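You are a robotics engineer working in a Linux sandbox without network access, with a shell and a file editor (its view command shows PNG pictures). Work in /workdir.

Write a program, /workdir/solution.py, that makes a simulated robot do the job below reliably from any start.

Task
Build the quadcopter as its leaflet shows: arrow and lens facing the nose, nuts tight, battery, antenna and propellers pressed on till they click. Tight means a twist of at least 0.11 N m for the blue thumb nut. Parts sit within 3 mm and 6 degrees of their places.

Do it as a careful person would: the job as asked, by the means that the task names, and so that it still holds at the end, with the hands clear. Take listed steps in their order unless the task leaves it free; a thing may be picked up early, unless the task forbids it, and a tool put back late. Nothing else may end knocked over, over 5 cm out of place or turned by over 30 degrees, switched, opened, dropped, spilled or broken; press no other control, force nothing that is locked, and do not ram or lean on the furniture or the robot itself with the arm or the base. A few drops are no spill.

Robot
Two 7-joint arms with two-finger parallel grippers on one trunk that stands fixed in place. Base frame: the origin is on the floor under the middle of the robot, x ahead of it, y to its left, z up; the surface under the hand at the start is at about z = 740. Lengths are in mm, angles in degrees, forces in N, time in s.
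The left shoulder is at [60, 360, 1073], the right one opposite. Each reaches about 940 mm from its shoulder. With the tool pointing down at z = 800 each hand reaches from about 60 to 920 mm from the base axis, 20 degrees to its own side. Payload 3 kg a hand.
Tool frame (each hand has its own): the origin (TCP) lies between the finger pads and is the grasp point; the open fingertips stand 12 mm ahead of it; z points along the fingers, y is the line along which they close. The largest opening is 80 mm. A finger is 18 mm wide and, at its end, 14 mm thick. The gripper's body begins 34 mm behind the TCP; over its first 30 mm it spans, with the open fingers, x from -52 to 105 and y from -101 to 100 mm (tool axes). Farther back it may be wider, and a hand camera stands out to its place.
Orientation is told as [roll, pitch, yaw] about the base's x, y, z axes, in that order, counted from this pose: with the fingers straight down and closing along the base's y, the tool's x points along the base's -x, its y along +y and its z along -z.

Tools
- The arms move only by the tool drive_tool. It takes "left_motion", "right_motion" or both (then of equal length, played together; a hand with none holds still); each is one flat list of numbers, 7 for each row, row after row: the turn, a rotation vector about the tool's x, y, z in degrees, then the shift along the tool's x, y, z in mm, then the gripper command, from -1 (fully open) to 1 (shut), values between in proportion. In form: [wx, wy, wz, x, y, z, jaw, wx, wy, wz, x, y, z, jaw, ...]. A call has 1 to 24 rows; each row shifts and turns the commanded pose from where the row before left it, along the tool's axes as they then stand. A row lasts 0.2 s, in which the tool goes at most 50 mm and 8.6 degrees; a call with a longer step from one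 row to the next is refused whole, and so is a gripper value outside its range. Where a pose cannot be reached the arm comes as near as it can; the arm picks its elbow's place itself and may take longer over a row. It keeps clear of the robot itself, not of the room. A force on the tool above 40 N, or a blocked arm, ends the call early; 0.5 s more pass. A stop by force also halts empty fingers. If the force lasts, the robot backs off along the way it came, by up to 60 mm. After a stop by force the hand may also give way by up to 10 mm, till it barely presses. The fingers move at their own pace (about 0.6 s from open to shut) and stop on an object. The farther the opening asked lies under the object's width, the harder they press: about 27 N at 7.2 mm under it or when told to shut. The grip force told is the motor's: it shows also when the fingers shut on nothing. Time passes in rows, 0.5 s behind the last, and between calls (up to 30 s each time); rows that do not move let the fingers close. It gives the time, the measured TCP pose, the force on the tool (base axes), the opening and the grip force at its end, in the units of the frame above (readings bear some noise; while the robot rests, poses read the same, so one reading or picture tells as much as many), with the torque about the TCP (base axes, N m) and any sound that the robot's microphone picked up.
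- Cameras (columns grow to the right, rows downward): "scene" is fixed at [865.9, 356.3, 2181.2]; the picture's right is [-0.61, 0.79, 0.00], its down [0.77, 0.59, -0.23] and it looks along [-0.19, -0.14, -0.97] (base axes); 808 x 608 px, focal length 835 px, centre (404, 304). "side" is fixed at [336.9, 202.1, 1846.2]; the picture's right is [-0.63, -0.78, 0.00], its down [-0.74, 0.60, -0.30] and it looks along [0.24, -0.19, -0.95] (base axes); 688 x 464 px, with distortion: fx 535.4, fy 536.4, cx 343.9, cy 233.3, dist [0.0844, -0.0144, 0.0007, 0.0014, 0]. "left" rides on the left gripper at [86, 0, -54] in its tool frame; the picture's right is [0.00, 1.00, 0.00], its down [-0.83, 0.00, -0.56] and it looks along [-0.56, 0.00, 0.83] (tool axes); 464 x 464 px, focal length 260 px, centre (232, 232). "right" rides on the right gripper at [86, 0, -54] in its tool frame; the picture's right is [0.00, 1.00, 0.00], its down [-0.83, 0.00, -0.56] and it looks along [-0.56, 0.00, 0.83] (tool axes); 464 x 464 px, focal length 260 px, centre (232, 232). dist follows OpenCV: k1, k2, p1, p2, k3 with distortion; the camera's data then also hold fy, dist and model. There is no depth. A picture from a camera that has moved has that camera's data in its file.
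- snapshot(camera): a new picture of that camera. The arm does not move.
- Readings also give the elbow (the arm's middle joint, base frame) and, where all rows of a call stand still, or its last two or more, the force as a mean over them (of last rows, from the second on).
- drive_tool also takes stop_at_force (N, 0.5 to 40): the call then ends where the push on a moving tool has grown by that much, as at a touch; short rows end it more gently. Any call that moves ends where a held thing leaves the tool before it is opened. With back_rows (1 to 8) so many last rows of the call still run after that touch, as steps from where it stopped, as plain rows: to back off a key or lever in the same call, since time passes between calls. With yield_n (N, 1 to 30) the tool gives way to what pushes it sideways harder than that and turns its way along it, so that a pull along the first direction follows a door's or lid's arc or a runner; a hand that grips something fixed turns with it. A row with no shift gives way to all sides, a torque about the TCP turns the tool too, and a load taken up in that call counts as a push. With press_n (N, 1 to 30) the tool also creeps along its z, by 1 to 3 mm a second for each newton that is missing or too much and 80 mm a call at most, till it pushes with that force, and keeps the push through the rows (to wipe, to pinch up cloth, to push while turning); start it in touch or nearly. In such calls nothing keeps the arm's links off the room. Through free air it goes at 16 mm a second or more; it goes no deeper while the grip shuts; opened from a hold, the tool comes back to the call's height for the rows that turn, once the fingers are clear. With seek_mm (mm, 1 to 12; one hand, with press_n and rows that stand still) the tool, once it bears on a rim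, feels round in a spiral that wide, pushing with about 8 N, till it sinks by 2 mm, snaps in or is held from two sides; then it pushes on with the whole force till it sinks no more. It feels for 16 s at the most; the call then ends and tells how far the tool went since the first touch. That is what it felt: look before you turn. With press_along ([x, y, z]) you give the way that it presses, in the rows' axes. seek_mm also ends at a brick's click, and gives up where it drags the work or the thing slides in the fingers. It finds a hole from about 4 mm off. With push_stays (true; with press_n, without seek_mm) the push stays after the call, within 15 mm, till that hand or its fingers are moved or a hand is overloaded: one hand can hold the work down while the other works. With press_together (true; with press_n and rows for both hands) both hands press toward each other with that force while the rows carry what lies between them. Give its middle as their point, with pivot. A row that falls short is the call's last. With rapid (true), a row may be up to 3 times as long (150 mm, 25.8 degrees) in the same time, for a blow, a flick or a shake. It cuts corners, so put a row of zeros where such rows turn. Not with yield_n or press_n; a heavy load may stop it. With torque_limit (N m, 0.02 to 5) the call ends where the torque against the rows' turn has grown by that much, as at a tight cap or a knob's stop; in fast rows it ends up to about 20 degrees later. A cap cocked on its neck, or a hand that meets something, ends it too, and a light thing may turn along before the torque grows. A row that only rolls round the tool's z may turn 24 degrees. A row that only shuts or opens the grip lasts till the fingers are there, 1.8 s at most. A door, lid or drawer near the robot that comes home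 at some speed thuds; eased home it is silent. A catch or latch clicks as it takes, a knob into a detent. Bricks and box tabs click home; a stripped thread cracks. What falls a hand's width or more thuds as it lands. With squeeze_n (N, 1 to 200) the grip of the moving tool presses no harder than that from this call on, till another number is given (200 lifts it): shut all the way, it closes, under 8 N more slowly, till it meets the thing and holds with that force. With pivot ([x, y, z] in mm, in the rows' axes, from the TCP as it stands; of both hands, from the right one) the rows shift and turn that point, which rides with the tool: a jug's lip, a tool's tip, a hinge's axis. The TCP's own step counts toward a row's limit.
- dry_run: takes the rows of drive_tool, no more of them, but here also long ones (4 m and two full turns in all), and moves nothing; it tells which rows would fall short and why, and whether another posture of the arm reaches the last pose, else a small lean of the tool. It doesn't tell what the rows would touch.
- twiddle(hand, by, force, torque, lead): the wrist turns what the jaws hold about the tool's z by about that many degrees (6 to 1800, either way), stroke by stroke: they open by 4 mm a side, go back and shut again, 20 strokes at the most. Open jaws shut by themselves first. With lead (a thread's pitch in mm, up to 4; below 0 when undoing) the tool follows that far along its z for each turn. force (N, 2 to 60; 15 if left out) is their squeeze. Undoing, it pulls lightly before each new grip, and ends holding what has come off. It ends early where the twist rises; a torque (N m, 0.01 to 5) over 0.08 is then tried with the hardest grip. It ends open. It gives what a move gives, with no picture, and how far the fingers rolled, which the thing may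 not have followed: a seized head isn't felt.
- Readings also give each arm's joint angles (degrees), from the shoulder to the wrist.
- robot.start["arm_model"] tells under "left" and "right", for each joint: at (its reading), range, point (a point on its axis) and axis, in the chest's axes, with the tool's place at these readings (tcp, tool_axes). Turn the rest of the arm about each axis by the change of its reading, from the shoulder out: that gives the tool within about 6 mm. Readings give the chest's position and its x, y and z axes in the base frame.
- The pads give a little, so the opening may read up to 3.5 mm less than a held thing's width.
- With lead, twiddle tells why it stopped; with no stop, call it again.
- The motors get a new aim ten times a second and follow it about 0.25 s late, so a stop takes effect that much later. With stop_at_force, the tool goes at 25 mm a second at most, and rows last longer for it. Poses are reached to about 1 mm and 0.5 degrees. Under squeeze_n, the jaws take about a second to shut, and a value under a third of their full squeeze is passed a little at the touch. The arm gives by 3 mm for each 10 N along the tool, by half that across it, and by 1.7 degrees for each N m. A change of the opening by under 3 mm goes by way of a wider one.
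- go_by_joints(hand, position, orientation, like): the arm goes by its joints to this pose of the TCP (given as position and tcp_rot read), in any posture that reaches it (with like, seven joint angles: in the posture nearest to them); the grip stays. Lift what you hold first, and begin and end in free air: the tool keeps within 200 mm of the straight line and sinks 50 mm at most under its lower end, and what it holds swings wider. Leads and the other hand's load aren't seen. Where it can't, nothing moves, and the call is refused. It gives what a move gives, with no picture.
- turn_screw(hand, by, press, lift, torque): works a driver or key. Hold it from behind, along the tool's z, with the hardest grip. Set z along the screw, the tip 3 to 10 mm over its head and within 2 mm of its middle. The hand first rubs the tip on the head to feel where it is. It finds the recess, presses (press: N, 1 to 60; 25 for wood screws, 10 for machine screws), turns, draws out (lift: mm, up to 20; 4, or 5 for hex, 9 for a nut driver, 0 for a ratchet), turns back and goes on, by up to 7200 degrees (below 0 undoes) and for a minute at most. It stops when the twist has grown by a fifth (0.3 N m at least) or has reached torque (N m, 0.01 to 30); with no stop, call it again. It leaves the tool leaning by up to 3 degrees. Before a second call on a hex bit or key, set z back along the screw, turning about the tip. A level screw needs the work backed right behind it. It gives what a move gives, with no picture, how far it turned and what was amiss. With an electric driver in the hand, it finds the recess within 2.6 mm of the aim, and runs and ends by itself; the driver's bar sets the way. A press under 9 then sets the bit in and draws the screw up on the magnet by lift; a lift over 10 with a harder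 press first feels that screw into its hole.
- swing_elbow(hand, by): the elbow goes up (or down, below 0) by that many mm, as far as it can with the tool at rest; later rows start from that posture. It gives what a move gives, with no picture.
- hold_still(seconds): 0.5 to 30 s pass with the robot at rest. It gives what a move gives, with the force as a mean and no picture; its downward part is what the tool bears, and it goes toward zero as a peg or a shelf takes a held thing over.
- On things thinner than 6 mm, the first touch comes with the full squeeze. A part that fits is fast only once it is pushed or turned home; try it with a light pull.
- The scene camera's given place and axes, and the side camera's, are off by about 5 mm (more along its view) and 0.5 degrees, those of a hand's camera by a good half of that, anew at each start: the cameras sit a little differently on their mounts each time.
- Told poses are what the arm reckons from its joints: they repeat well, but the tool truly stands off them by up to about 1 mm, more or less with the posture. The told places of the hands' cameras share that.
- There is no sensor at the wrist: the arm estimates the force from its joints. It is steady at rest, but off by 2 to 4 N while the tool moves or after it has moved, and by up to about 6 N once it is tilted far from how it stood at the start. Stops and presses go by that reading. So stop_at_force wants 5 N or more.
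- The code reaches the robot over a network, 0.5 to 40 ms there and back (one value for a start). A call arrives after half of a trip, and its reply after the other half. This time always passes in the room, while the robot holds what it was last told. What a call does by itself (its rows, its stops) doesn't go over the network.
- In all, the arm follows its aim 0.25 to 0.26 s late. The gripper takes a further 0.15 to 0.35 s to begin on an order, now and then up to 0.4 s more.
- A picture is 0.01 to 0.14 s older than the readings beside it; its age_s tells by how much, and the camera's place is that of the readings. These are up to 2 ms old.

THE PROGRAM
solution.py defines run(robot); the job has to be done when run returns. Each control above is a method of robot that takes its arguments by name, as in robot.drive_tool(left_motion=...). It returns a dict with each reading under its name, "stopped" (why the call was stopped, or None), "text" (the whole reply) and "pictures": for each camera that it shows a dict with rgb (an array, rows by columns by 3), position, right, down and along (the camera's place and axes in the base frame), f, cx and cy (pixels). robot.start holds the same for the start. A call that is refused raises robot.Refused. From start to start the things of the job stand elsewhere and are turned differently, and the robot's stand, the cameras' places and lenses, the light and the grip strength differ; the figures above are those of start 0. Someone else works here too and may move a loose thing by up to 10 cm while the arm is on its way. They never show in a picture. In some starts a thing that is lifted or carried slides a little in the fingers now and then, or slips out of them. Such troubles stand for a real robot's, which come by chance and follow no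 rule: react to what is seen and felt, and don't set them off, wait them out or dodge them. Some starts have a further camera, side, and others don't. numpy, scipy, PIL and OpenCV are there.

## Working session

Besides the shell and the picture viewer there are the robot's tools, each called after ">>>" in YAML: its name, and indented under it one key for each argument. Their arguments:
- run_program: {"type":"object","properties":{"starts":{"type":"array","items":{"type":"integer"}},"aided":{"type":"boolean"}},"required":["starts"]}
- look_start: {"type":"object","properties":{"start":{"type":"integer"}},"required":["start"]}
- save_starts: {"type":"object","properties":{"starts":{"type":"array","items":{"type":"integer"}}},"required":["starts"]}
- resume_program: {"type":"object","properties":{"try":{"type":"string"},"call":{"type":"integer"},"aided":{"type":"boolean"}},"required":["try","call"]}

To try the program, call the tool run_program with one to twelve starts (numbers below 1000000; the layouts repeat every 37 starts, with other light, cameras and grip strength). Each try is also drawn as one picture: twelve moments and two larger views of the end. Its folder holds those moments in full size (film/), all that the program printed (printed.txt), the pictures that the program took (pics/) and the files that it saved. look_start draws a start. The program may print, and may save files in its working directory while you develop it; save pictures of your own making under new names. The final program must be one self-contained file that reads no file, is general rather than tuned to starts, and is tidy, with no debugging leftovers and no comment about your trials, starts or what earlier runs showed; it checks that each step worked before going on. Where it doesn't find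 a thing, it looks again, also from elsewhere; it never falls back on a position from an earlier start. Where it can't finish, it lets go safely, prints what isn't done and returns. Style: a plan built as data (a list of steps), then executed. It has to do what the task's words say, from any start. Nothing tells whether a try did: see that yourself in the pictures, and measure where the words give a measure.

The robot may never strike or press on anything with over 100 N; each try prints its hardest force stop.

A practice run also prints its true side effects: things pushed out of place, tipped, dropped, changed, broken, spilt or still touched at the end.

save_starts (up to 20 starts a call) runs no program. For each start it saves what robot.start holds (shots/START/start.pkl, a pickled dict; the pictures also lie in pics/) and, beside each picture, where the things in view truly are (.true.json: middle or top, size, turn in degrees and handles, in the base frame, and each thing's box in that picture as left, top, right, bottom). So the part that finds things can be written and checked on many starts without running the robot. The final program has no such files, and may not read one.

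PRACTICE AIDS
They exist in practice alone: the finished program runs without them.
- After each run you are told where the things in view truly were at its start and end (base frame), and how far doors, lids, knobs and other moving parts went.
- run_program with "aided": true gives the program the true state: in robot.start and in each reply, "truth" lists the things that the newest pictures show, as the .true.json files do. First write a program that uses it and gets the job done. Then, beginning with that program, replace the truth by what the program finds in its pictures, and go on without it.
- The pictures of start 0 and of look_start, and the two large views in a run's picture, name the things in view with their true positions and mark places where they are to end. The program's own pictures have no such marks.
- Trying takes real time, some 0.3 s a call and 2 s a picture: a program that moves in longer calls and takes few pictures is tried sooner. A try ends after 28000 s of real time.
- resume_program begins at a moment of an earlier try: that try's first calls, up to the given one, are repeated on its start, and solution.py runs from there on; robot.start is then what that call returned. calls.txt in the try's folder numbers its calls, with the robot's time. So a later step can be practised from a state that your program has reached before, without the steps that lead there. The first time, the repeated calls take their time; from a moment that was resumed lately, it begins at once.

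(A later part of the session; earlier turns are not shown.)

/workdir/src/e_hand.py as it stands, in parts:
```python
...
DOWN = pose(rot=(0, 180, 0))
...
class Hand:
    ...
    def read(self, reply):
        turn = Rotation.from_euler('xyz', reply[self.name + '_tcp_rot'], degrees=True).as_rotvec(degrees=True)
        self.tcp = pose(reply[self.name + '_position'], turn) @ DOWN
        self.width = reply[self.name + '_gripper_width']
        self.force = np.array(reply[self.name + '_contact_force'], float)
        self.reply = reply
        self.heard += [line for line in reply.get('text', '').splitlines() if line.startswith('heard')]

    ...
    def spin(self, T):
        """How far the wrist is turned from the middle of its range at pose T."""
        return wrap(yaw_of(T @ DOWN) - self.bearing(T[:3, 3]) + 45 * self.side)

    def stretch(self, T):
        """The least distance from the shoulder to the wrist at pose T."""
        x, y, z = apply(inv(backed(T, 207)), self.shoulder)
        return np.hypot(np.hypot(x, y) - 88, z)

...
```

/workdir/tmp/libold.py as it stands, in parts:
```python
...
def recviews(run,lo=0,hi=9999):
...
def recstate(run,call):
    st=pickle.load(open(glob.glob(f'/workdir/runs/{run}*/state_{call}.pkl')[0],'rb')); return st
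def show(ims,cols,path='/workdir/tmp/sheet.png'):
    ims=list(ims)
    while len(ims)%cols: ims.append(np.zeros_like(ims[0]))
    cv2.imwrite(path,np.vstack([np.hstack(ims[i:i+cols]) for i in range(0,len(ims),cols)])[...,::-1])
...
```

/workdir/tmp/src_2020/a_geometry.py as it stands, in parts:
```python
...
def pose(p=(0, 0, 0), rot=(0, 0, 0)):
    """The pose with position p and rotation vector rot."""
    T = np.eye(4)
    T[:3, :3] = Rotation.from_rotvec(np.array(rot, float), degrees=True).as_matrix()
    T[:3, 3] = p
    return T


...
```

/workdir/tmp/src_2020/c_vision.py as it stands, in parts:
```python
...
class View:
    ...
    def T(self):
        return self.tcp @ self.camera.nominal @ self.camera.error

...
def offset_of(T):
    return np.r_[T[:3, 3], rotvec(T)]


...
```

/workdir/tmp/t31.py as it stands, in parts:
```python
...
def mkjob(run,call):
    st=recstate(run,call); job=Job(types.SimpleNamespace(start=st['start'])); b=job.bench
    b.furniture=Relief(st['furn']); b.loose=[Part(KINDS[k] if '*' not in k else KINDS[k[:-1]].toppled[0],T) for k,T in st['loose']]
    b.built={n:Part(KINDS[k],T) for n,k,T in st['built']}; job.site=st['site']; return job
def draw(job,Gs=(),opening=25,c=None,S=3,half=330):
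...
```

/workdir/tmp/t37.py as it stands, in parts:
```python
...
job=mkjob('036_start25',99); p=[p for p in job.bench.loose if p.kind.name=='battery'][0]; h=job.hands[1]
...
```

>>> run_program:
  starts: [14,16,18,21,25,7]
  aided: true

```text
start 14: the program ran to its end; ended at 287 s after 158 calls; force stops 0; side effects: none; picture: runs/037_start14/film.png
truly, at the start (base frame, mm): carbon frame middle [589.0, 37.0, 766.0], turned 175.0 degrees; red motor arm middle [553.0, 193.0, 760.0], turned -18.0 degrees; silver motor arm middle [707.0, 246.0, 760.0], turned -61.0 degrees; red motor arm middle [796.0, 130.0, 760.0], turned 164.0 degrees; silver motor arm middle [683.0, 467.0, 760.0], turned -60.0 degrees; green power board middle [749.0, 45.0, 748.0], turned -80.0 degrees; blue flight controller middle [919.0, 335.0, 744.0], turned -41.0 degrees; white camera middle [539.0, -108.0, 754.0], turned -79.0 degrees; green canopy middle [803.0, 320.0, 750.0], turned 168.0 degrees; orange propeller middle [674.0, -93.0, 745.0], turned 78.0 degrees; green propeller middle [930.0, -242.0, 745.0], turned 50.0 degrees; orange propeller middle [609.0, -397.0, 745.0], turned 91.0 degrees; green propeller middle [642.0, -297.0, 745.0], turned -23.0 degrees; blue thumb nut middle [826.0, -253.0, 746.0], turned -150.0 degrees; blue thumb nut middle [585.0, -181.0, 746.0], turned 138.0 degrees; yellow banded battery middle [815.0, -70.0, 753.0], turned -116.0 degrees
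truly, at the end (base frame, mm): carbon frame middle [589.0, 37.0, 766.0], turned 175.0 degrees; red motor arm middle [553.0, 193.0, 760.0], turned -18.0 degrees; silver motor arm middle [707.0, 246.0, 760.0], turned -61.0 degrees; red motor arm middle [796.0, 130.0, 760.0], turned 164.0 degrees; silver motor arm middle [560.0, 319.0, 760.0], turned -60.0 degrees; green power board middle [749.0, 45.0, 748.0], turned -80.0 degrees; blue flight controller middle [661.0, 379.0, 744.0], turned 0.0 degrees; white camera middle [539.0, -108.0, 754.0], turned -79.0 degrees; green canopy middle [803.0, 320.0, 750.0], turned 168.0 degrees; orange propeller middle [674.0, -93.0, 745.0], turned 78.0 degrees; green propeller middle [500.0, -360.0, 745.0], turned 90.0 degrees; orange propeller middle [499.0, -280.0, 745.0], turned 90.0 degrees; green propeller middle [642.0, -297.0, 745.0], turned -23.0 degrees; blue thumb nut middle [826.0, -253.0, 746.0], turned -150.0 degrees; blue thumb nut middle [585.0, -181.0, 746.0], turned 138.0 degrees; yellow banded battery middle [480.0, -180.0, 753.0], turned -120.0 degrees

start 16: the program ran to its end; ended at 254 s after 135 calls; force stops 0; side effects: none; picture: runs/037_start16/film.png
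truly, at the start (base frame, mm): carbon frame middle [662.0, -66.0, 766.0], turned -90.0 degrees; red motor arm middle [568.0, 136.0, 760.0], turned 38.0 degrees; silver motor arm middle [397.0, -45.0, 760.0], turned 92.0 degrees; red motor arm middle [601.0, 309.0, 760.0], turned 136.0 degrees; silver motor arm middle [584.0, 25.0, 760.0], turned -178.0 degrees; green power board middle [722.0, 56.0, 748.0], turned -75.0 degrees; blue flight controller middle [899.0, 197.0, 744.0], turned -72.0 degrees; white camera middle [676.0, -216.0, 754.0], turned 65.0 degrees; green canopy middle [721.0, 295.0, 750.0], turned 21.0 degrees; orange propeller middle [668.0, -312.0, 745.0], turned 89.0 degrees; green propeller middle [653.0, -168.0, 745.0], turned 89.0 degrees; orange propeller middle [419.0, -295.0, 745.0], turned -76.0 degrees; green propeller middle [492.0, -419.0, 745.0], turned -99.0 degrees; blue thumb nut middle [799.0, -469.0, 746.0], turned 119.0 degrees; blue thumb nut middle [543.0, -251.0, 746.0], turned 62.0 degrees; yellow banded battery middle [882.0, -336.0, 753.0], turned -15.0 degrees
truly, at the end (base frame, mm): carbon frame middle [662.0, -66.0, 766.0], turned -90.0 degrees; red motor arm middle [568.0, 136.0, 760.0], turned 38.0 degrees; silver motor arm middle [361.0, -140.0, 760.0], turned 90.0 degrees; red motor arm middle [601.0, 309.0, 760.0], turned 136.0 degrees; silver motor arm middle [584.0, 25.0, 760.0], turned -178.0 degrees; green power board middle [722.0, 56.0, 748.0], turned -75.0 degrees; blue flight controller middle [539.0, 239.0, 744.0], turned -65.0 degrees; white camera middle [676.0, -216.0, 754.0], turned 65.0 degrees; green canopy middle [721.0, 295.0, 750.0], turned 21.0 degrees; orange propeller middle [668.0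, -312.0, 745.0], turned 89.0 degrees; green propeller middle [653.0, -168.0, 745.0], turned 89.0 degrees; orange propeller middle [419.0, -295.0, 745.0], turned -76.0 degrees; green propeller middle [492.0, -419.0, 745.0], turned -99.0 degrees; blue thumb nut middle [799.0, -469.0, 746.0], turned 119.0 degrees; blue thumb nut middle [543.0, -251.0, 746.0], turned 62.0 degrees; yellow banded battery middle [502.0, -140.0, 753.0], turned -2.0 degrees

start 18: the program ran to its end; ended at 180 s after 99 calls; force stops 0; side effects: none; picture: runs/037_start18/film.png
truly, at the start (base frame, mm): carbon frame middle [626.0, 32.0, 766.0], turned -90.0 degrees; red motor arm middle [426.0, 395.0, 760.0], turned 63.0 degrees; silver motor arm middle [684.0, 319.0, 760.0], turned 39.0 degrees; red motor arm middle [613.0, 462.0, 760.0], turned 177.0 degrees; silver motor arm middle [537.0, 194.0, 760.0], turned -21.0 degrees; green power board middle [710.0, 192.0, 748.0], turned 132.0 degrees; blue flight controller middle [718.0, 436.0, 744.0], turned -106.0 degrees; white camera middle [492.0, -271.0, 754.0], turned -63.0 degrees; green canopy middle [931.0, 365.0, 750.0], turned 153.0 degrees; orange propeller middle [448.0, 76.0, 745.0], turned -12.0 degrees; green propeller middle [587.0, -90.0, 745.0], turned -138.0 degrees; orange propeller middle [707.0, -130.0, 745.0], turned 115.0 degrees; green propeller middle [402.0, -166.0, 745.0], turned 86.0 degrees; blue thumb nut middle [688.0, 105.0, 746.0], turned 57.0 degrees; blue thumb nut middle [550.0, -268.0, 746.0], turned -12.0 degrees; yellow banded battery middle [476.0, -32.0, 753.0], turned 2.0 degrees
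truly, at the end (base frame, mm): carbon frame middle [626.0, 32.0, 766.0], turned -90.0 degrees; red motor arm middle [426.0, 395.0, 760.0], turned 63.0 degrees; silver motor arm middle [684.0, 319.0, 760.0], turned 39.0 degrees; red motor arm middle [542.0, 341.0, 760.0], turned -180.0 degrees; silver motor arm middle [537.0, 194.0, 760.0], turned -21.0 degrees; green power board middle [710.0, 192.0, 748.0], turned 132.0 degrees; blue flight controller middle [718.0, 436.0, 744.0], turned -106.0 degrees; white camera middle [492.0, -271.0, 754.0], turned -63.0 degrees; green canopy middle [341.0, -279.0, 750.0], turned 150.0 degrees; orange propeller middle [448.0, 76.0, 745.0], turned -12.0 degrees; green propeller middle [587.0, -90.0, 745.0], turned -138.0 degrees; orange propeller middle [707.0, -130.0, 745.0], turned 115.0 degrees; green propeller middle [402.0, -166.0, 745.0], turned 86.0 degrees; blue thumb nut middle [688.0, 105.0, 746.0], turned 57.0 degrees; blue thumb nut middle [550.0, -268.0, 746.0], turned -12.0 degrees; yellow banded battery middle [476.0, -32.0, 753.0], turned 2.0 degrees

start 21: the program ran to its end; ended at 253 s after 143 calls; force stops 0; side effects: qd prop2 is still touched; picture: runs/037_start21/film.png
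truly, at the start (base frame, mm): carbon frame middle [616.0, -69.0, 766.0], turned -90.0 degrees; red motor arm middle [627.0, 66.0, 760.0], turned 105.0 degrees; silver motor arm middle [565.0, 171.0, 760.0], turned 5.0 degrees; red motor arm middle [725.0, 395.0, 760.0], turned -12.0 degrees; silver motor arm middle [756.0, -79.0, 760.0], turned 91.0 degrees; green power board middle [707.0, 109.0, 748.0], turned -2.0 degrees; blue flight controller middle [524.0, 278.0, 744.0], turned 99.0 degrees; white camera middle [808.0, -362.0, 754.0], turned -173.0 degrees; green canopy middle [770.0, 262.0, 750.0], turned -165.0 degrees; orange propeller middle [648.0, -215.0, 745.0], turned 180.0 degrees; green propeller middle [452.0, -48.0, 745.0], turned -46.0 degrees; orange propeller middle [910.0, -319.0, 745.0], turned -90.0 degrees; green propeller middle [429.0, -407.0, 745.0], turned 124.0 degrees; blue thumb nut middle [664.0, -322.0, 746.0], turned 160.0 degrees; blue thumb nut middle [753.0, -303.0, 746.0], turned 44.0 degrees; yellow banded battery middle [582.0, -259.0, 753.0], turned 47.0 degrees
truly, at the end (base frame, mm): carbon frame middle [616.0, -69.0, 766.0], turned -90.0 degrees; red motor arm middle [627.0, 66.0, 760.0], turned 105.0 degrees; silver motor arm middle [565.0, 171.0, 760.0], turned 5.0 degrees; red motor arm middle [619.0, 300.0, 760.0], turned -59.0 degrees; silver motor arm middle [481.0, -200.0, 760.0], turned 90.0 degrees; green power board middle [420.0, 320.0, 748.0], turned 1.0 degrees; blue flight controller middle [524.0, 278.0, 744.0], turned 99.0 degrees; white camera middle [808.0, -362.0, 754.0], turned -173.0 degrees; green canopy middle [770.0, 262.0, 750.0], turned -165.0 degrees; orange propeller middle [648.0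, -215.0, 745.0], turned 180.0 degrees; green propeller middle [452.0, -48.0, 745.0], turned -46.0 degrees; orange propeller middle [480.0, 80.0, 803.0], turned -91.0 degrees; green propeller middle [429.0, -407.0, 745.0], turned 124.0 degrees; blue thumb nut middle [664.0, -322.0, 746.0], turned 160.0 degrees; blue thumb nut middle [753.0, -303.0, 746.0], turned 44.0 degrees; yellow banded battery middle [582.0, -259.0, 753.0], turned 47.0 degrees

start 25: the program ran to its end; ended at 278 s after 139 calls; force stops 0; side effects: qd pack is still touched; picture: runs/037_start25/film.png
truly, at the start (base frame, mm): carbon frame middle [471.0, -38.0, 766.0], turned 6.0 degrees; red motor arm middle [650.0, 263.0, 760.0], turned 57.0 degrees; silver motor arm middle [797.0, 381.0, 760.0], turned 8.0 degrees; red motor arm middle [383.0, 253.0, 760.0], turned 29.0 degrees; silver motor arm middle [481.0, 149.0, 760.0], turned -85.0 degrees; green power board middle [598.0, -56.0, 748.0], turned 10.0 degrees; blue flight controller middle [569.0, 140.0, 744.0], turned 174.0 degrees; white camera middle [473.0, -508.0, 754.0], turned -169.0 degrees; green canopy middle [830.0, 266.0, 750.0], turned 74.0 degrees; orange propeller middle [604.0, -157.0, 745.0], turned -77.0 degrees; green propeller middle [448.0, -218.0, 745.0], turned 20.0 degrees; orange propeller middle [476.0, -371.0, 745.0], turned 57.0 degrees; green propeller middle [641.0, -312.0, 745.0], turned -154.0 degrees; blue thumb nut middle [731.0, -186.0, 746.0], turned -149.0 degrees; blue thumb nut middle [717.0, -492.0, 746.0], turned -126.0 degrees; yellow banded battery middle [932.0, -317.0, 753.0], turned 51.0 degrees
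truly, at the end (base frame, mm): carbon frame middle [471.0, -38.0, 766.0], turned 6.0 degrees; red motor arm middle [650.0, 263.0, 760.0], turned 57.0 degrees; silver motor arm middle [660.0, 99.0, 760.0], turned 60.0 degrees; red motor arm middle [383.0, 253.0, 760.0], turned 29.0 degrees; silver motor arm middle [481.0, 149.0, 760.0], turned -85.0 degrees; green power board middle [598.0, -56.0, 748.0], turned 10.0 degrees; blue flight controller middle [569.0, 140.0, 744.0], turned 174.0 degrees; white camera middle [473.0, -508.0, 754.0], turned -169.0 degrees; green canopy middle [540.0, 319.0, 750.0], turned 60.0 degrees; orange propeller middle [604.0, -157.0, 745.0], turned -77.0 degrees; green propeller middle [448.0, -218.0, 745.0], turned 20.0 degrees; orange propeller middle [476.0, -371.0, 745.0], turned 57.0 degrees; green propeller middle [641.0, -312.0, 745.0], turned -154.0 degrees; blue thumb nut middle [731.0, -186.0, 746.0], turned -149.0 degrees; blue thumb nut middle [717.0, -492.0, 746.0], turned -126.0 degrees; yellow banded battery middle [364.0, -289.0, 823.0], turned 119.0 degrees

start 7: the program ran to its end; ended at 340 s after 168 calls; force stops 0; side effects: none; picture: runs/037_start7/film.png
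truly, at the start (base frame, mm): carbon frame middle [572.0, -148.0, 766.0], turned -114.0 degrees; red motor arm middle [546.0, 93.0, 760.0], turned -30.0 degrees; silver motor arm middle [550.0, 228.0, 760.0], turned -37.0 degrees; red motor arm middle [711.0, 193.0, 760.0], turned 98.0 degrees; silver motor arm middle [455.0, -18.0, 760.0], turned -177.0 degrees; green power board middle [688.0, 13.0, 748.0], turned 173.0 degrees; blue flight controller middle [689.0, 373.0, 744.0], turned 178.0 degrees; white camera middle [568.0, -515.0, 754.0], turned 3.0 degrees; green canopy middle [897.0, 198.0, 750.0], turned -45.0 degrees; orange propeller middle [733.0, -319.0, 745.0], turned 150.0 degrees; green propeller middle [727.0, -175.0, 745.0], turned -172.0 degrees; orange propeller middle [560.0, -258.0, 745.0], turned -88.0 degrees; green propeller middle [657.0, -537.0, 745.0], turned 86.0 degrees; blue thumb nut middle [426.0, -275.0, 746.0], turned 159.0 degrees; blue thumb nut middle [640.0, -377.0, 746.0], turned 94.0 degrees; yellow banded battery middle [848.0, -467.0, 753.0], turned 74.0 degrees
truly, at the end (base frame, mm): carbon frame middle [572.0, -148.0, 766.0], turned -114.0 degrees; red motor arm middle [546.0, 93.0, 760.0], turned -30.0 degrees; silver motor arm middle [550.0, 228.0, 760.0], turned -37.0 degrees; red motor arm middle [711.0, 193.0, 760.0], turned 98.0 degrees; silver motor arm middle [455.0, -18.0, 760.0], turned -177.0 degrees; green power board middle [688.0, 13.0, 748.0], turned 173.0 degrees; blue flight controller middle [580.0, 321.0, 744.0], turned 149.0 degrees; white camera middle [568.0, -515.0, 754.0], turned 3.0 degrees; green canopy middle [400.0, 220.0, 750.0], turned -30.0 degrees; orange propeller middle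 [539.0, -380.0, 745.0], turned 150.0 degrees; green propeller middle [378.0, -339.0, 745.0], turned -121.0 degrees; orange propeller middle [560.0, -258.0, 745.0], turned -88.0 degrees; green propeller middle [657.0, -537.0, 745.0], turned 86.0 degrees; blue thumb nut middle [426.0, -275.0, 746.0], turned 159.0 degrees; blue thumb nut middle [640.0, -377.0, 746.0], turned 94.0 degrees; yellow banded battery middle [339.0, -221.0, 753.0], turned 90.0 degrees
```

```bash
cd /workdir; for s in 14 16 18 21 25 7; do echo == $s; grep -E "STEP|SETBACK|push|RESULT|DONE|touch|shift |END|Trace" runs/037_start$s/log.txt | grep -v "STEP" | cut -c1-170; done
```

```text
== 14
[39 56s] shift silver arm left [-3.61 0. 15.07 0. 10. 0. ] 0.00 2.48
[52 101s] touch [-0.01 -0.12 0.51 0.05 -0.27 0.15] [ 1.2 -0.6 0.7] stopped in row 7 (left hand): the force on the tool changed by as much as was asked; the commanded pose
[56 105s] DONE silver arm
[56 105s] shift battery right [ 2.74 0. 20.63 0. 20. 0. ] 0.00 5.40
[70 128s] touch [ 0.27 -0.31 0.55 -0.02 -0.24 0.05] [ 0.1 0.9 -1.2] stopped in row 8 (right hand): the force on the tool changed by as much as was asked; the commanded po
[74 133s] DONE battery
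[74 133s] shift orange propeller right [ -1.34 0.36 14.57 -1.31 -9.94 -14.96] -15.00 14.31
[88 154s] touch [ 0.32 -0.37 0.33 0.1 -0.01 -0.2 ] [0.8 1.1 0.8] stopped in row 8 (right hand): the force on the tool changed by as much as was asked; the commanded pose 
[92 158s] DONE orange propeller
[92 158s] push green propeller right [ 893.86 -238.41 755.58 -46.59 0. 173.87] 80 [-43.02 -61.44 0. ] [ 4.87 5.47 0. 0. 0. 46.45] 22.09
[100 182s] pushed [-42.28 -61.31 -1.04] [ 0.2 1.3 -1. ] None
[104 192s] RESULT [ -1.95 -0.15 -1.03 -0.07 0.03 -141.41]
[104 192s] shift green propeller right [ -5.46 -1.46 14.03 63.5 8.36 -153.31] 15.00 25.17
[118 225s] touch [-0.03 -0.04 1.91 -0.29 0.06 -0.32] [-0.6 0.8 -0.5] stopped in row 8 (right hand): the force on the tool changed by as much as was asked; the commanded p
[122 230s] DONE green propeller
[122 230s] push flight controller left [906.31 325.76 755.58 -10.47 -28.76 -39.07] 80 [-48.3 -12.94 0. ] [ 31.32 -13.38 0. 0. 0. 26.91] 22.23
[131 250s] pushed [-47.53 -12.32 0.35] [-0.2 0.2 -0.8] None
[136 257s] RESULT [19.19 1.22 0.51 -0.12 0.07 19.98]
[136 257s] shift flight controller left [ -0. -4.93 14.74 29.75 29.75 -86.39] 0.00 12.80
[154 284s] touch [ 0.56 0.99 2.07 -0.53 -0.03 0.16] [ 1. 0.6 -0.6] None
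[158 287s] DONE flight controller
[158 287s] END 72.39 426.73
== 16
[39 56s] shift silver arm right [-2.26 0. 15.43 0. 20. 0. ] 0.00 2.84
[53 106s] touch [ 0.2 -0.73 0.36 -0.25 -0.05 -0.01] [ 0.1 -0.7 2.9] None
[57 111s] DONE silver arm
[57 111s] shift battery right [ -2.72 0.97 24.43 -6.93 -19.98 -1.22] 0.00 14.85
[67 125s] SETBACK the right hand was stopped on its way: stopped in row 7 (right hand): the held thing left the tool; the commanded pose is now the measured one
[70 129s] shift battery right [ -2.72 0.97 24.43 -6.93 -19.98 -1.22] 0.00 13.17
[83 148s] touch [ 0.03 -0.36 1.2 -0.18 -0.37 -0.04] [ 1.4 -1.7 -0.4] stopped in row 7 (right hand): the force on the tool changed by as much as was asked; the commanded p
[87 153s] DONE battery
[87 153s] push flight controller left [882.84 197.1 755.58 -15.69 -27.18 -58.57] 80 [-49.81 4.36 0. ] [30.02 -6.3 0. 0. 0. 37.5 ] 56.32
[95 175s] pushed [-48.5 4.23 0.54] [-2.6 -1. 2.5] None
[98 181s] RESULT [14.61 3.47 0.4 -0.1 0.01 15.66]
[98 181s] push flight controller left [870.46 192.14 755.58 -18.3 -26.14 -68.31] 80 [-32.89 -11.97 0. ] [26.51 -6.49 0. 0. 0. -0.37] 32.41
[105 198s] pushed [-32.85 -11.36 0.02] [-1.6 0. 1. ] None
[108 204s] RESULT [ 25.04 -3.49 0.37 -0.11 0.02 -12.36]
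[108 204s] push flight controller left [785.5 164.44 755.5 -9.16 -13.08 -69.58] 80 [11.47 16.38 0. ] [ -7.63 -3.25 0. 0. 0. -11.29] 35.48
[115 223s] pushed [11.97 16.86 0.44] [-1.6 0.5 0.6] None
[118 228s] RESULT [ -7.37 1.98 0.36 -0.12 -0.03 -12.1 ]
[118 228s] shift flight controller left [ 1.04 -3.86 15.08 27.41 -21.03 102.29] 15.00 57.93
[131 250s] touch [-0.35 0.6 0.85 0.01 -0.07 0.12] [-2. -0.2 1. ] stopped in row 8 (left hand): the force on the tool changed by as much as was asked; the commanded pose n
[135 254s] DONE flight controller
[135 254s] END 74.88 387.13
== 18
[39 55s] shift red arm left [ 45. 0. 26. -0. -0. -150.] 0.00 3.40
[52 100s] touch [-0.77 0.33 0.27 0. 0.28 -0.19] [-0.2 -0.1 2.2] stopped in row 8 (left hand): the force on the tool changed by as much as was asked; the commanded pose no
[56 105s] DONE red arm
[56 105s] shift canopy left [ 0. 5.66 28.23 -35.18 35.18 84.92] 0.00 23.42
[70 136s] touch [ 15.45 -82.42 59.14 2.9 -0.62 -5.8 ] [ 0.6 -2. 0.2] None
[71 137s] SETBACK something lies where the canopy was to be laid
[76 147s] touch [ 0.27 -0.25 1.47 0.02 -0.28 -0.21] [ 0.8 -1.3 4.8] None
[80 151s] shift canopy right [-0. 0. 14.5 0. -0. 0. ] 0.00 0.01
[95 176s] touch [ 0.83 -0.27 0.32 -0. -0.15 -0.04] [ 0.3 -1.6 2.8] None
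[99 180s] DONE canopy
[99 180s] END 52.90 287.33
== 21
[39 55s] shift red arm left [ 45. -1.39 26.77 7.85 7.85 -89.75] 0.00 5.17
[52 99s] touch [-0.01 -0.15 0.21 -0.03 -0.01 0.04] [ 1.3 -0.3 2.5] stopped in row 8 (left hand): the force on the tool changed by as much as was asked; the commanded pose
[56 104s] DONE red arm
[56 104s] shift silver arm right [ 45. 1.39 26.77 -7.85 -7.85 -89.75] 0.00 5.97
[70 128s] touch [-0.43 0.06 0.51 0.14 0.13 -0.05] [-1.2 -0.3 -1.5] stopped in row 8 (right hand): the force on the tool changed by as much as was asked; the commanded pos
[74 133s] DONE silver arm
[74 133s] shift power board left [ 0. 12. 21.5 -0. -0. -90. ] 0.00 3.51
[88 155s] touch [ 0.09 -0.25 0.24 0.08 -0.23 0.26] [-0.1 0.7 1.8] stopped in row 8 (left hand): the force on the tool changed by as much as was asked; the commanded pose 
[92 159s] DONE power board
[92 159s] shift orange propeller right [ -3.65 -4.37 16.3 51.07 20.22 -115.27] 60.00 102.23
[108 195s] touch [ -25.7 -108.82 110.35 -0.62 0.39 -50.69] [ 0.9 -0.5 -2.4] None
[109 197s] SETBACK something lies where the orange propeller was to be laid
[114 203s] touch [ 18.93 -17.89 153.29 -0.79 0.64 -26.39] [-0.1 -1.9 -0.5] None
[115 205s] SETBACK something lies where the orange propeller was to be laid
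[121 211s] touch [-87.89 108.9 208.4 -1.34 -0.14 28.4 ] [ 1.4 -1.7 -1.2] None
[122 213s] SETBACK something lies where the orange propeller was to be laid
[128 221s] touch [-211.77 130.91 233.96 0.32 1.23 -0.85] [-1.6 -1. -1.7] None
[129 224s] SETBACK something lies where the orange propeller was to be laid
[136 232s] touch [-240.35 -221.62 274.33 -5.43 11.19 52.74] [ 1.3 -0.5 0. ] None
[137 232s] SETBACK something lies where the orange propeller was to be laid
[142 251s] touch [-0.68 0.97 10.19 -0.16 0.28 1.14] [ 1.2 -2.2 1. ] stopped in row 4 (right hand): the force on the tool changed by as much as was asked; the commanded po
[143 253s] SETBACK something lies where the orange propeller was to be laid
[143 253s] END 59.86 388.57
== 25
[39 56s] shift silver arm left [-3.61 0. 15.07 0. 10. 0. ] 0.00 5.81
[52 103s] touch [-0.09 -0.18 0.19 0.04 -0.08 0.2 ] [-0.1 0.8 4.1] None
[56 107s] DONE silver arm
[56 107s] shift canopy left [ 46. -0. 14.5 0. -0. 180. ] 0.00 4.71
[69 125s] touch [-0.32 0.77 -0.04 -0.05 0.15 0.13] [0.2 0.7 3.8] None
[73 130s] DONE canopy
[73 130s] push battery right [ 920.22 -326.29 754.73 57.99 15.54 -140. ] 80 [ -4.36 -49.81 0. ] [-12.72 8.27 0. 0. 0. 14.91] 54.32
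[82 154s] pushed [ -4.18 -31.98 -0.39] [-0.2 -0.8 0.5] stopped in row 11 (right hand): the force on the tool changed by as much as was asked; the commanded pose now lies 
[86 166s] RESULT [-10.96 2.41 -0.56 -0.03 -0.02 9.71]
[86 166s] push battery right [ 928.76 -333.34 754.73 61.68 10.88 -148.9 ] 80 [-12.94 -48.3 0. ] [-13.78 25.87 0. 0. 0. 28.17] 32.64
[94 188s] pushed [-14.3 -48.93 0.16] [0.2 1.1 1.4] None
[98 200s] RESULT [-17.71 17.13 -0.52 0.01 -0.02 26.39]
[98 200s] push battery right [ 937.73 -363.09 754.73 -65.31 5.71 157.68] 80 [-35.36 -35.36 0. ] [17.42 26.47 0. 0. 0. 14.01] 26.09
[106 223s] pushed [-35.65 -34.47 0.57] [-1.4 -0.7 -1.1] None
[110 234s] RESULT [ 4.35 21.73 -0.31 0.03 -0.01 -159.49]
[110 234s] shift battery right [ -5.61 0.97 22.61 -67.75 10. 163.56] 0.00 18.41
[124 260s] touch [ 26.43 -53.57 46.46 -0.25 0.48 -2.02] [ 1. -0.3 -0.9] None
[125 262s] SETBACK something lies where the battery was to be laid
[130 269s] touch [36.31 15.15 55.37 0.17 0.39 -1. ] [-0.3 -0.1 0.8] None
[131 270s] SETBACK something lies where the battery was to be laid
[138 277s] touch [115.67 62.09 64.97 -0.07 0.42 -31.45] [ 0.5 -1. 0.3] None
[139 278s] SETBACK something lies where the battery was to be laid
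[139 278s] END 66.44 421.22
== 7
[39 56s] shift canopy left [ 0. 4. 29.08 -23.51 -23.51 -87.75] 0.00 13.28
[52 104s] touch [-0.21 -0. -0.49 -0.04 0.1 -0.04] [ 1.8 -1.3 2.1] stopped in row 8 (left hand): the force on the tool changed by as much as was asked; the commanded pose 
[56 108s] DONE canopy
[56 108s] shift battery right [ 1.39 -0. 20.27 15.69 -0. 179.32] 0.00 5.16
[71 133s] touch [0.09 0.46 0.98 0.17 0.18 0.01] [ 1.3 0.6 -2.5] stopped in row 8 (right hand): the force on the tool changed by as much as was asked; the commanded pose n
[75 138s] DONE battery
[75 138s] shift orange propeller right [ -1.39 0. 14.57 0. -10. 0. ] 0.00 2.98
[90 158s] touch [-0.29 0.45 0.76 -0.15 -0.1 -0.09] [-0.3 0.8 -1.3] stopped in row 7 (right hand): the force on the tool changed by as much as was asked; the commanded pos
[94 162s] DONE orange propeller
[94 162s] shift green propeller right [-7.01 26.18 13.8 0. -0. 15. ] 15.00 13.88
[109 183s] touch [-0.15 -0.35 1.23 -0.05 -0.34 0.06] [ 1.8 1.4 -1. ] stopped in row 8 (right hand): the force on the tool changed by as much as was asked; the commanded p
[113 187s] DONE green propeller
[113 187s] shift flight controller left [ -4. 17.85 15.08 0. -30. 0. ] 0.00 14.32
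[121 203s] SETBACK a finger came down on something beside the flight controller
[121 203s] push flight controller left [768.92 377.98 755.58 26.11 -21.91 97.45] 80 [-49.24 -8.68 0. ] [-9.77 40.57 0.24 0.02 0.03 4.6 ] 15.15
[129 228s] SETBACK a finger came down on something beside the flight controller
[129 228s] push flight controller left [766.84 367.59 754.73 39.04 32.76 -94.24] 80 [-67.97 -31.7 0. ] [-24.78 60.75 0.27 -0.02 0. -17.25] 15.42
[137 262s] pushed [-1.81 -0.98 0.11] [ 1.1 -0.3 0.4] stopped in row 3 (left hand): the force on the tool changed by as much as was asked; the commanded pose now lies on t
[141 272s] RESULT [-0.14 -0.28 -0.13 -0.05 0.02 -0.08]
[141 272s] push flight controller left [766.24 358.43 755.5 11.77 -11.77 89.44] 80 [-16.38 -11.47 0. ] [ -3.49 7.22 0. 0. 0. -11.26] 15.56
[148 310s] pushed [-16.32 -11.59 0.16] [ 2.8 -0.3 0.3] None
[151 317s] RESULT [ 1.34 7.24 -0.24 -0.06 0.12 -10.29]
[151 317s] shift flight controller left [ -4. 0. 15.08 0. -30. 0. ] 0.00 6.25
[164 336s] touch [-0.36 -0.09 0.11 -0.19 -0.13 -0.41] [ 0.5 -0.6 3.7] None
[168 340s] DONE flight controller
[168 340s] END 118.98 526.82
```

```bash
cd /workdir && sed -n '/shift canopy/,$p' runs/037_start18/log.txt | cut -c1-220 | head -24; sed -n 60,72p runs/037_start18/calls.txt;  sed -n '/shift battery right/,$p' runs/037_start25/log.txt | cut -c1-220 | head -24; sed -n '/shift orange propeller right/,$p' runs/037_start21/log.txt | cut -c1-220 | head -14
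```

```text
[56 105s] STEP shift canopy [930.64 363.09]
[56 105s] shift canopy left [ 0. 5.66 28.23 -35.18 35.18 84.92] 0.00 23.42
[59 120s] sight canopy [ 1.87 0.29 0.36 0.02 -0.02 -0.07] 0.69 0.69
[61 122s] sight canopy [-0.11 0.13 0.18 0.01 0. -0.02] 0.76 0.82
[63 125s] down [ 1. -0.13 -0.87 0.04 0.14 -0.07] [ 0.5 -1.8 2. ] None
[64 127s] shut 64.00 65 [-0.3 -2.4 4.2]
[65 127s] held [ 0.04 -0.12 -0.18 0.67 -0.03 0.11] 0.77 [ 0.07 6.12 29.66 -35.95 35.95 84.63]
[66 128s] place canopy (5.06 [300. 320. 740. 0. 0. 90.] [293.88 320.07 769.66 -70.32 0. 165.63]) 1
[68 133s] load [ 0.2 1.57 -1.81 1.61 -0.64 -0.01] 0.89 2.49 416
[68 133s] SLID [-1.69 0.14 0.62 0.43 -1.61 0.47]
[70 136s] touch [ 15.45 -82.42 59.14 2.9 -0.62 -5.8 ] [ 0.6 -2. 0.2] None
[71 137s] SETBACK something lies where the canopy was to be laid
[72 138s] place canopy (5.63 [ 340. -280. 740. 0. 0. 60.] [ 335.4 -277.09 771.32 -61.1 17.2 138.99]) 1
[74 142s] load [-0.05 0.2 0.08 1. 0.07 0.07] 0.95 0.23 416
[76 147s] touch [ 0.27 -0.25 1.47 0.02 -0.28 -0.21] [ 0.8 -1.3 4.8] None
[80 151s] sight canopy [-0.01 0.49 0.43 0.04 -0.01 -0.04] 0.69 0.69
[80 151s] shift canopy right [-0. 0. 14.5 0. -0. 0. ] 0.00 0.01
[84 163s] sight canopy [ 0.1 -0.08 -0.05 -0.05 -0.09 -0.13] 0.80 0.80
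[86 165s] sight canopy [ 0. 0.19 -0.16 -0.01 -0.09 -0.08] 0.69 0.63
[88 168s] down [ 0.16 -0.04 -0.27 -0.02 -0.01 0.23] [-0.2 -2.1 3.2] None
[89 170s] shut 43.60 44 [-0.3 -2.3 2.6]
[90 170s] held [-0.38 0.1 0.19 -0.08 -0.16 -0.07] 0.51 [ 0.21 -0.07 14.48 0.1 0.15 -0.17]
[91 171s] place canopy (2.42 [ 340. -280. 740. 0. 0. 60.] [ 340.17 -279.85 754.48 0.02 0.19 59.83]) 1
[93 173s] load [ 0.03 0. -0.01 -0.05 -0.04 0.02] 0.91 0.07 374
60 121.6 s drive_tool
61 121.6 s snapshot
62 123.6 s drive_tool
63 125.1 s drive_tool
64 127.2 s drive_tool
65 127.2 s snapshot
66 128.2 s drive_tool
67 132.7 s drive_tool
68 132.7 s snapshot
69 133.9 s drive_tool
70 136.2 s drive_tool
71 137.2 s drive_tool
72 138.3 s drive_tool
[110 234s] shift battery right [ -5.61 0.97 22.61 -67.75 10. 163.56] 0.00 18.41
[113 243s] sight battery [-1.19 -0.47 0.1 -0.06 0. -0.14] 0.74 0.74
[115 245s] sight battery [-0.05 0.17 0.21 0.01 -0.01 0.02] 0.78 0.85
[117 248s] down [-0.42 -1.16 -0.39 0.03 0.18 0.05] [-0.4 0.3 -1. ] None
[118 250s] shut 29.60 30 [ 1. -0.1 1.3]
[119 250s] held [ 0.4 -0.17 1.12 -2.66 0.15 -5.01] 0.82 [ -6.25 -0.07 21.99 69.31 -3.1 -165.19]
[120 251s] place battery (4.74 [ 340. -200. 740. 0. 0. 30.] [ 334.62 -203.18 761.99 59.12 13.04 -138.95]) 3
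[122 256s] load [-0.12 -0.06 -0.19 0.04 0.39 0.2 ] 0.87 0.29 258
[124 260s] touch [ 26.43 -53.57 46.46 -0.25 0.48 -2.02] [ 1. -0.3 -0.9] None
[125 262s] SETBACK something lies where the battery was to be laid
[126 263s] place battery (2.78 [ 340. -320. 740. 0. 0. 30.] [ 334.62 -323.18 761.99 59.12 13.04 -138.95]) 1
[128 264s] load [-0.05 -0.08 -0.16 0.08 0.18 0.16] 0.87 0.31 258
[130 269s] touch [36.31 15.15 55.37 0.17 0.39 -1. ] [-0.3 -0.1 0.8] None
[131 270s] SETBACK something lies where the battery was to be laid
[132 271s] place battery (3.97 [ 360. -420. 740. 0. 0. 60.] [ 356.94 -425.45 761.99 48.31 25.09 -111.73]) 11
[135 273s] load [-0.19 -0.04 -0.31 0.08 0.51 0.16] 0.89 0.30 258
[138 277s] touch [115.67 62.09 64.97 -0.07 0.42 -31.45] [ 0.5 -1. 0.3] None
[139 278s] SETBACK something lies where the battery was to be laid
[139 278s] SAVED battery
[139 278s] END 66.44 421.22
[92 159s] shift orange propeller right [ -3.65 -4.37 16.3 51.07 20.22 -115.27] 60.00 102.23
[95 173s] sight orange propeller [-1.77 -1.38 0.68 0.01 -0.04 -0.25] 0.96 0.96
[97 174s] sight orange propeller [-0.04 0.22 0.08 -0.01 -0.03 -0.06] 0.95 0.95
[99 178s] down [ 0.16 -0.8 -1.72 0.1 0.07 -0.01] [-0.8 -2.4 -0.7] stopped in row 5 (right hand): the force on the tool changed by as much as was asked; the commanded pose now lies on the row's line, as far along as the t
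[100 179s] shut 14.40 15.80 [ 0.5 -2. -1. ]
[101 179s] held [ 1.34 0.93 0.11 -4.84 -1.55 26.13] 0.60 [ -8.14 -3.68 17.14 61.4 15.44 -139.81]
[102 181s] place orange propeller (4.79 [ 340. -180. 740. 0. 0. 30.] [ 334.79 -187.26 757.14 49.67 27.66 -112.87]) 4
[106 192s] load [ 0.1 0.13 -0.04 0.03 0. -0.35] 0.91 0.52 203
[106 192s] SLID [ 0.07 -0.11 0.14 -0.24 0.01 0.26]
[108 195s] touch [ -25.7 -108.82 110.35 -0.62 0.39 -50.69] [ 0.9 -0.5 -2.4] None
[109 197s] SETBACK something lies where the orange propeller was to be laid
[110 198s] place orange propeller (2.82 [ 340. -280. 740. 0. 0. 0.] [ 331.78 -283.85 757.19 61.25 15.56 -139.5 ]) 2
[112 200s] load [ 0.03 0.06 0.08 0.06 0.16 -0.05] 0.89 0.13 203
[114 203s] touch [ 18.93 -17.89 153.29 -0.79 0.64 -26.39] [-0.1 -1.9 -0.5] None
```

```bash
cd /workdir && cat > tmp/t38.py <<'EOF'
exec(open('/workdir/tmp/t31.py').read())
for run,c in (('037_start21',143),('037_start25',139)):
    st=recstate(run,c); h=st['hands'][1]; print(h['reply']['right_joint angles'],h['reply']['right_elbow']); job=mkjob(run,c); H=job.hands[1]
    for k,v in recviews(run,100,c).items():
        if v.h=='right' and v.d['held']: print(k,offset_of(v.tcp@DOWN).round(),round(H.stretch(v.tcp)),round(H.spin(v.tcp)))
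print(st['start']['arm_model']['right'])
EOF
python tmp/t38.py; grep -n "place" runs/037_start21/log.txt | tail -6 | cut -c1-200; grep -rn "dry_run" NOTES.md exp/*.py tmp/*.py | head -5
```

```text
[-16.6, 62.1, 62.0, 131.6, -156.1, 65.8, -66.5] [366.1, -375.1, 1187.0]
106 [ 363. -287.  870.   68.    4. -158.] 159 130
112 [ 349. -299.  922.   70.    0. -163.] 109 126
118 [ 341. -307.  969.  -70.    3.  164.] 81 123
125 [ 79. 194. 995.  36.  36. -86.] 344 135
132 [  81.  195. 1052.   36.   36.  -87.] 350 135
140 [468. 101. 979.  40.  36. -90.] 424 170
[-117.0, 69.6, 58.3, 171.4, -160.4, 30.7, -124.6] [-19.1, -669.0, 1141.9]
122 [ 384. -236.  812.   59.   12. -141.] 223 143
128 [ 378. -266.  867.   59.   12. -141.] 170 148
135 [ 359. -292.  834.   59.   12. -140.] 173 152
{'at': [2.1, 0.38, -1.06, 120.04, 0.0, 59.58, 1.04], 'range': [[-164.0, 164.0], [-99.0, 99.0], [-164.0, 164.0], [6.0, 174.0], [-164.0, 164.0], [-33.0, 179.0], [-209.0, 119.0]], 'point': [[60.0, -360.0, 0.0], [60.0, -360.0, 0.0], [62.1, -359.9, 316.0], [144.6, -358.4, 315.4], [517.4, -351.7, 192.2], [517.4, -351.7, 192.2], [605.4, -350.1, 85.2]], 'axis': [[0.0, 0.0, 1.0], [-0.0367, 0.9993, 0.0], [0.0066, 0.0002, 1.0], [-0.0181, 0.9998, -0.0001], [0.8622, 0.0156, -0.5063], [-0.0182, 0.9998, -0.0002], [0.0, -0.0002, -1.0]], 'slides': [False, False, False, False, False, False, False], 'tcp': [605.4, -350.1, -14.8], 'tool_axes': [[-1.0, 0.0, 0.0], [0.0, 1.0, -0.0002], [0.0, -0.0002, -1.0]]}
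64:[102 181s] place orange propeller (4.79 [ 340. -180. 740. 0. 0. 30.] [ 334.79 -187.26 757.14 49.67 27.66 -112.87]) 4
69:[110 198s] place orange propeller (2.82 [ 340. -280. 740. 0. 0. 0.] [ 331.78 -283.85 757.19 61.25 15.56 -139.5 ]) 2
73:[116 206s] place orange propeller (4.64 [ 300. -440. 740. 0. 0. -60.] [ 292.56 -434.81 757.19 -60.52 17.06 138.39]) 1
79:[123 214s] place orange propeller (5.43 [300. 320. 740. 0. 0. 60.] [299.22 310.96 757.19 37.51 36.55 -84.96]) 2
83:[130 225s] place orange propeller (5.40 [340. 440. 740. 0. 0. 0.] [ 331.78 436.15 757.19 61.25 15.56 -139.5 ]) 4
88:[138 234s] place orange propeller (97.98 [480. 80. 740. 0. 0. 0.] [ 472.75 76.44 754.79 74.66 12.47 -130.16]) 401
```

View /workdir/runs/037_start21/film.png

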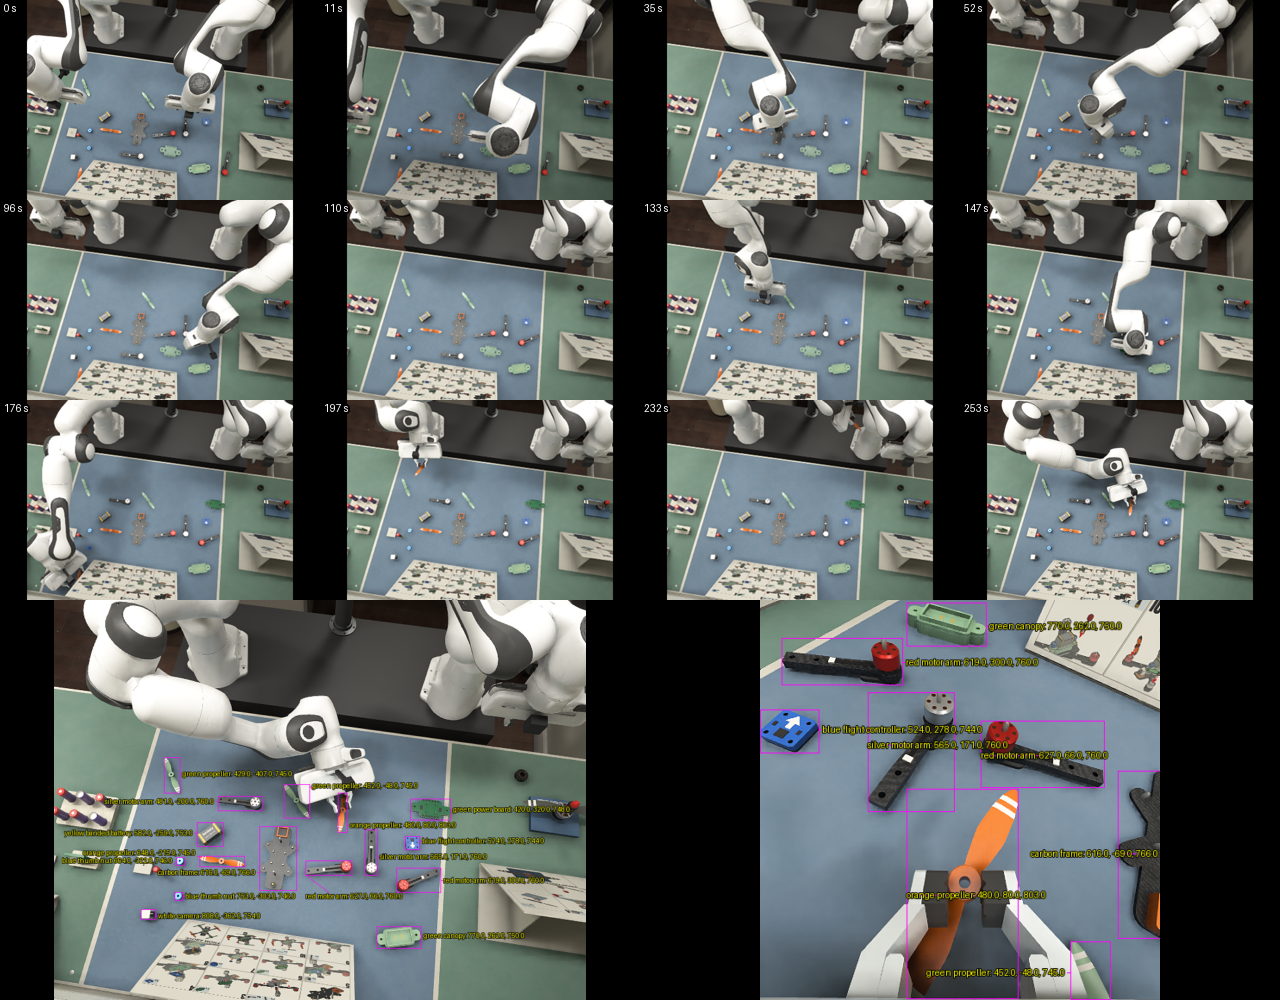

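```bash
cd /workdir && sed -n '/shift flight controller/,$p' runs/037_start7/log.txt | cut -c1-200 | head -24; cat > tmp/t38.py <<'EOF'
exec(open('/workdir/tmp/t31.py').read())
job=mkjob('037_start7',113); p=[p for p in job.bench.loose if 'flight' in p.kind.name][0]
G=p.T@pose([-4,17.85,15.08],[0,-30,0])@DOWN; H=job.hands[0]; print(offset_of(G@DOWN),G[:3,2],H.stretch(G),H.spin(G))
V=recviews('037_start7',113,130)
show([draw(job,[G],70,p.T[:3,3],half=232)]+[np.clip(v.image,0,255).astype(np.uint8) for v in list(V.values())[:2]],3)
EOF
python tmp/t38.py
```

```text
[113 187s] STEP shift flight controller [689.29 372.96]
[113 187s] shift flight controller left [ -4. 17.85 15.08 0. -30. 0. ] 0.00 14.32
[116 194s] sight flight controller [-0.03 -0.07 -0.02 -0. -0. -0.34] 0.75 0.71
[118 198s] sight flight controller [-0.24 0.91 -0.2 -0.01 -0.03 0.18] 0.89 0.95
[120 201s] down [ -5.08 76.7 -66.56 13.97 1.2 24.07] [ 0.5 -1.7 1.2] None
[121 203s] SETBACK a finger came down on something beside the flight controller
[121 203s] push flight controller left [768.92 377.98 755.58 26.11 -21.91 97.45] 80 [-49.24 -8.68 0. ] [-9.77 40.57 0.24 0.02 0.03 4.6 ] 15.15
[123 222s] sight flight controller [ 0.34 0.1 0.03 0.03 0.03 -0.08] 0.95 0.95
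[125 223s] sight flight controller [ 0. -0.05 -0.1 0. -0.01 -0.02] 0.95 0.95
[128 227s] down [-33.36 171.08 -98.2 18.25 0.98 33.18] [ 1.8 -1.4 -1.8] None
[129 228s] SETBACK a finger came down on something beside the flight controller
[129 228s] push flight controller left [766.84 367.59 754.73 39.04 32.76 -94.24] 80 [-67.97 -31.7 0. ] [-24.78 60.75 0.27 -0.02 0. -17.25] 15.42
[132 253s] sight flight controller [-0.04 -0.17 0.3 -0.02 0. 0.03] 0.92 0.92
[134 258s] sight flight controller [ 0.28 0.14 0.11 0.06 -0.02 0.23] 0.93 0.95
[136 261s] down [ 0.09 0.52 -0.22 -0.2 0.19 -0.06] [ 1.2 -2.1 5.2] None
[137 262s] pushed [-1.81 -0.98 0.11] [ 1.1 -0.3 0.4] stopped in row 3 (left hand): the force on the tool changed by as much as was asked; the commanded pose now lies on the row's line, as far along as
[141 272s] search flight controller True 1 [(0.86, array([689., 373.])), (0.08, array([504., 271.]))]
[141 272s] RESULT [-0.14 -0.28 -0.13 -0.05 0.02 -0.08]
[141 272s] push flight controller left [766.24 358.43 755.5 11.77 -11.77 89.44] 80 [-16.38 -11.47 0. ] [ -3.49 7.22 0. 0. 0. -11.26] 15.56
[143 303s] sight flight controller [-0.55 -0.26 0.15 0.01 -0.03 0.05] 0.92 0.92
[145 305s] sight flight controller [-0.14 -0.03 0.08 0.04 -0.1 -0.06] 0.94 0.95
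[147 308s] down [-0.32 -0.18 -0.39 -0.03 0.03 0.08] [ 1.3 -0.4 0. ] None
[148 310s] pushed [-16.32 -11.59 0.16] [ 2.8 -0.3 0.3] None
[151 317s] search flight controller True 1 [(0.91, array([682., 374.])), (0.09, array([684., 402.]))]
[671.34 369.4  755.08  23.15 -23.72  86.39] [ 0.01  0.5  -0.87] 544.049963053904 132.72275483174872
```

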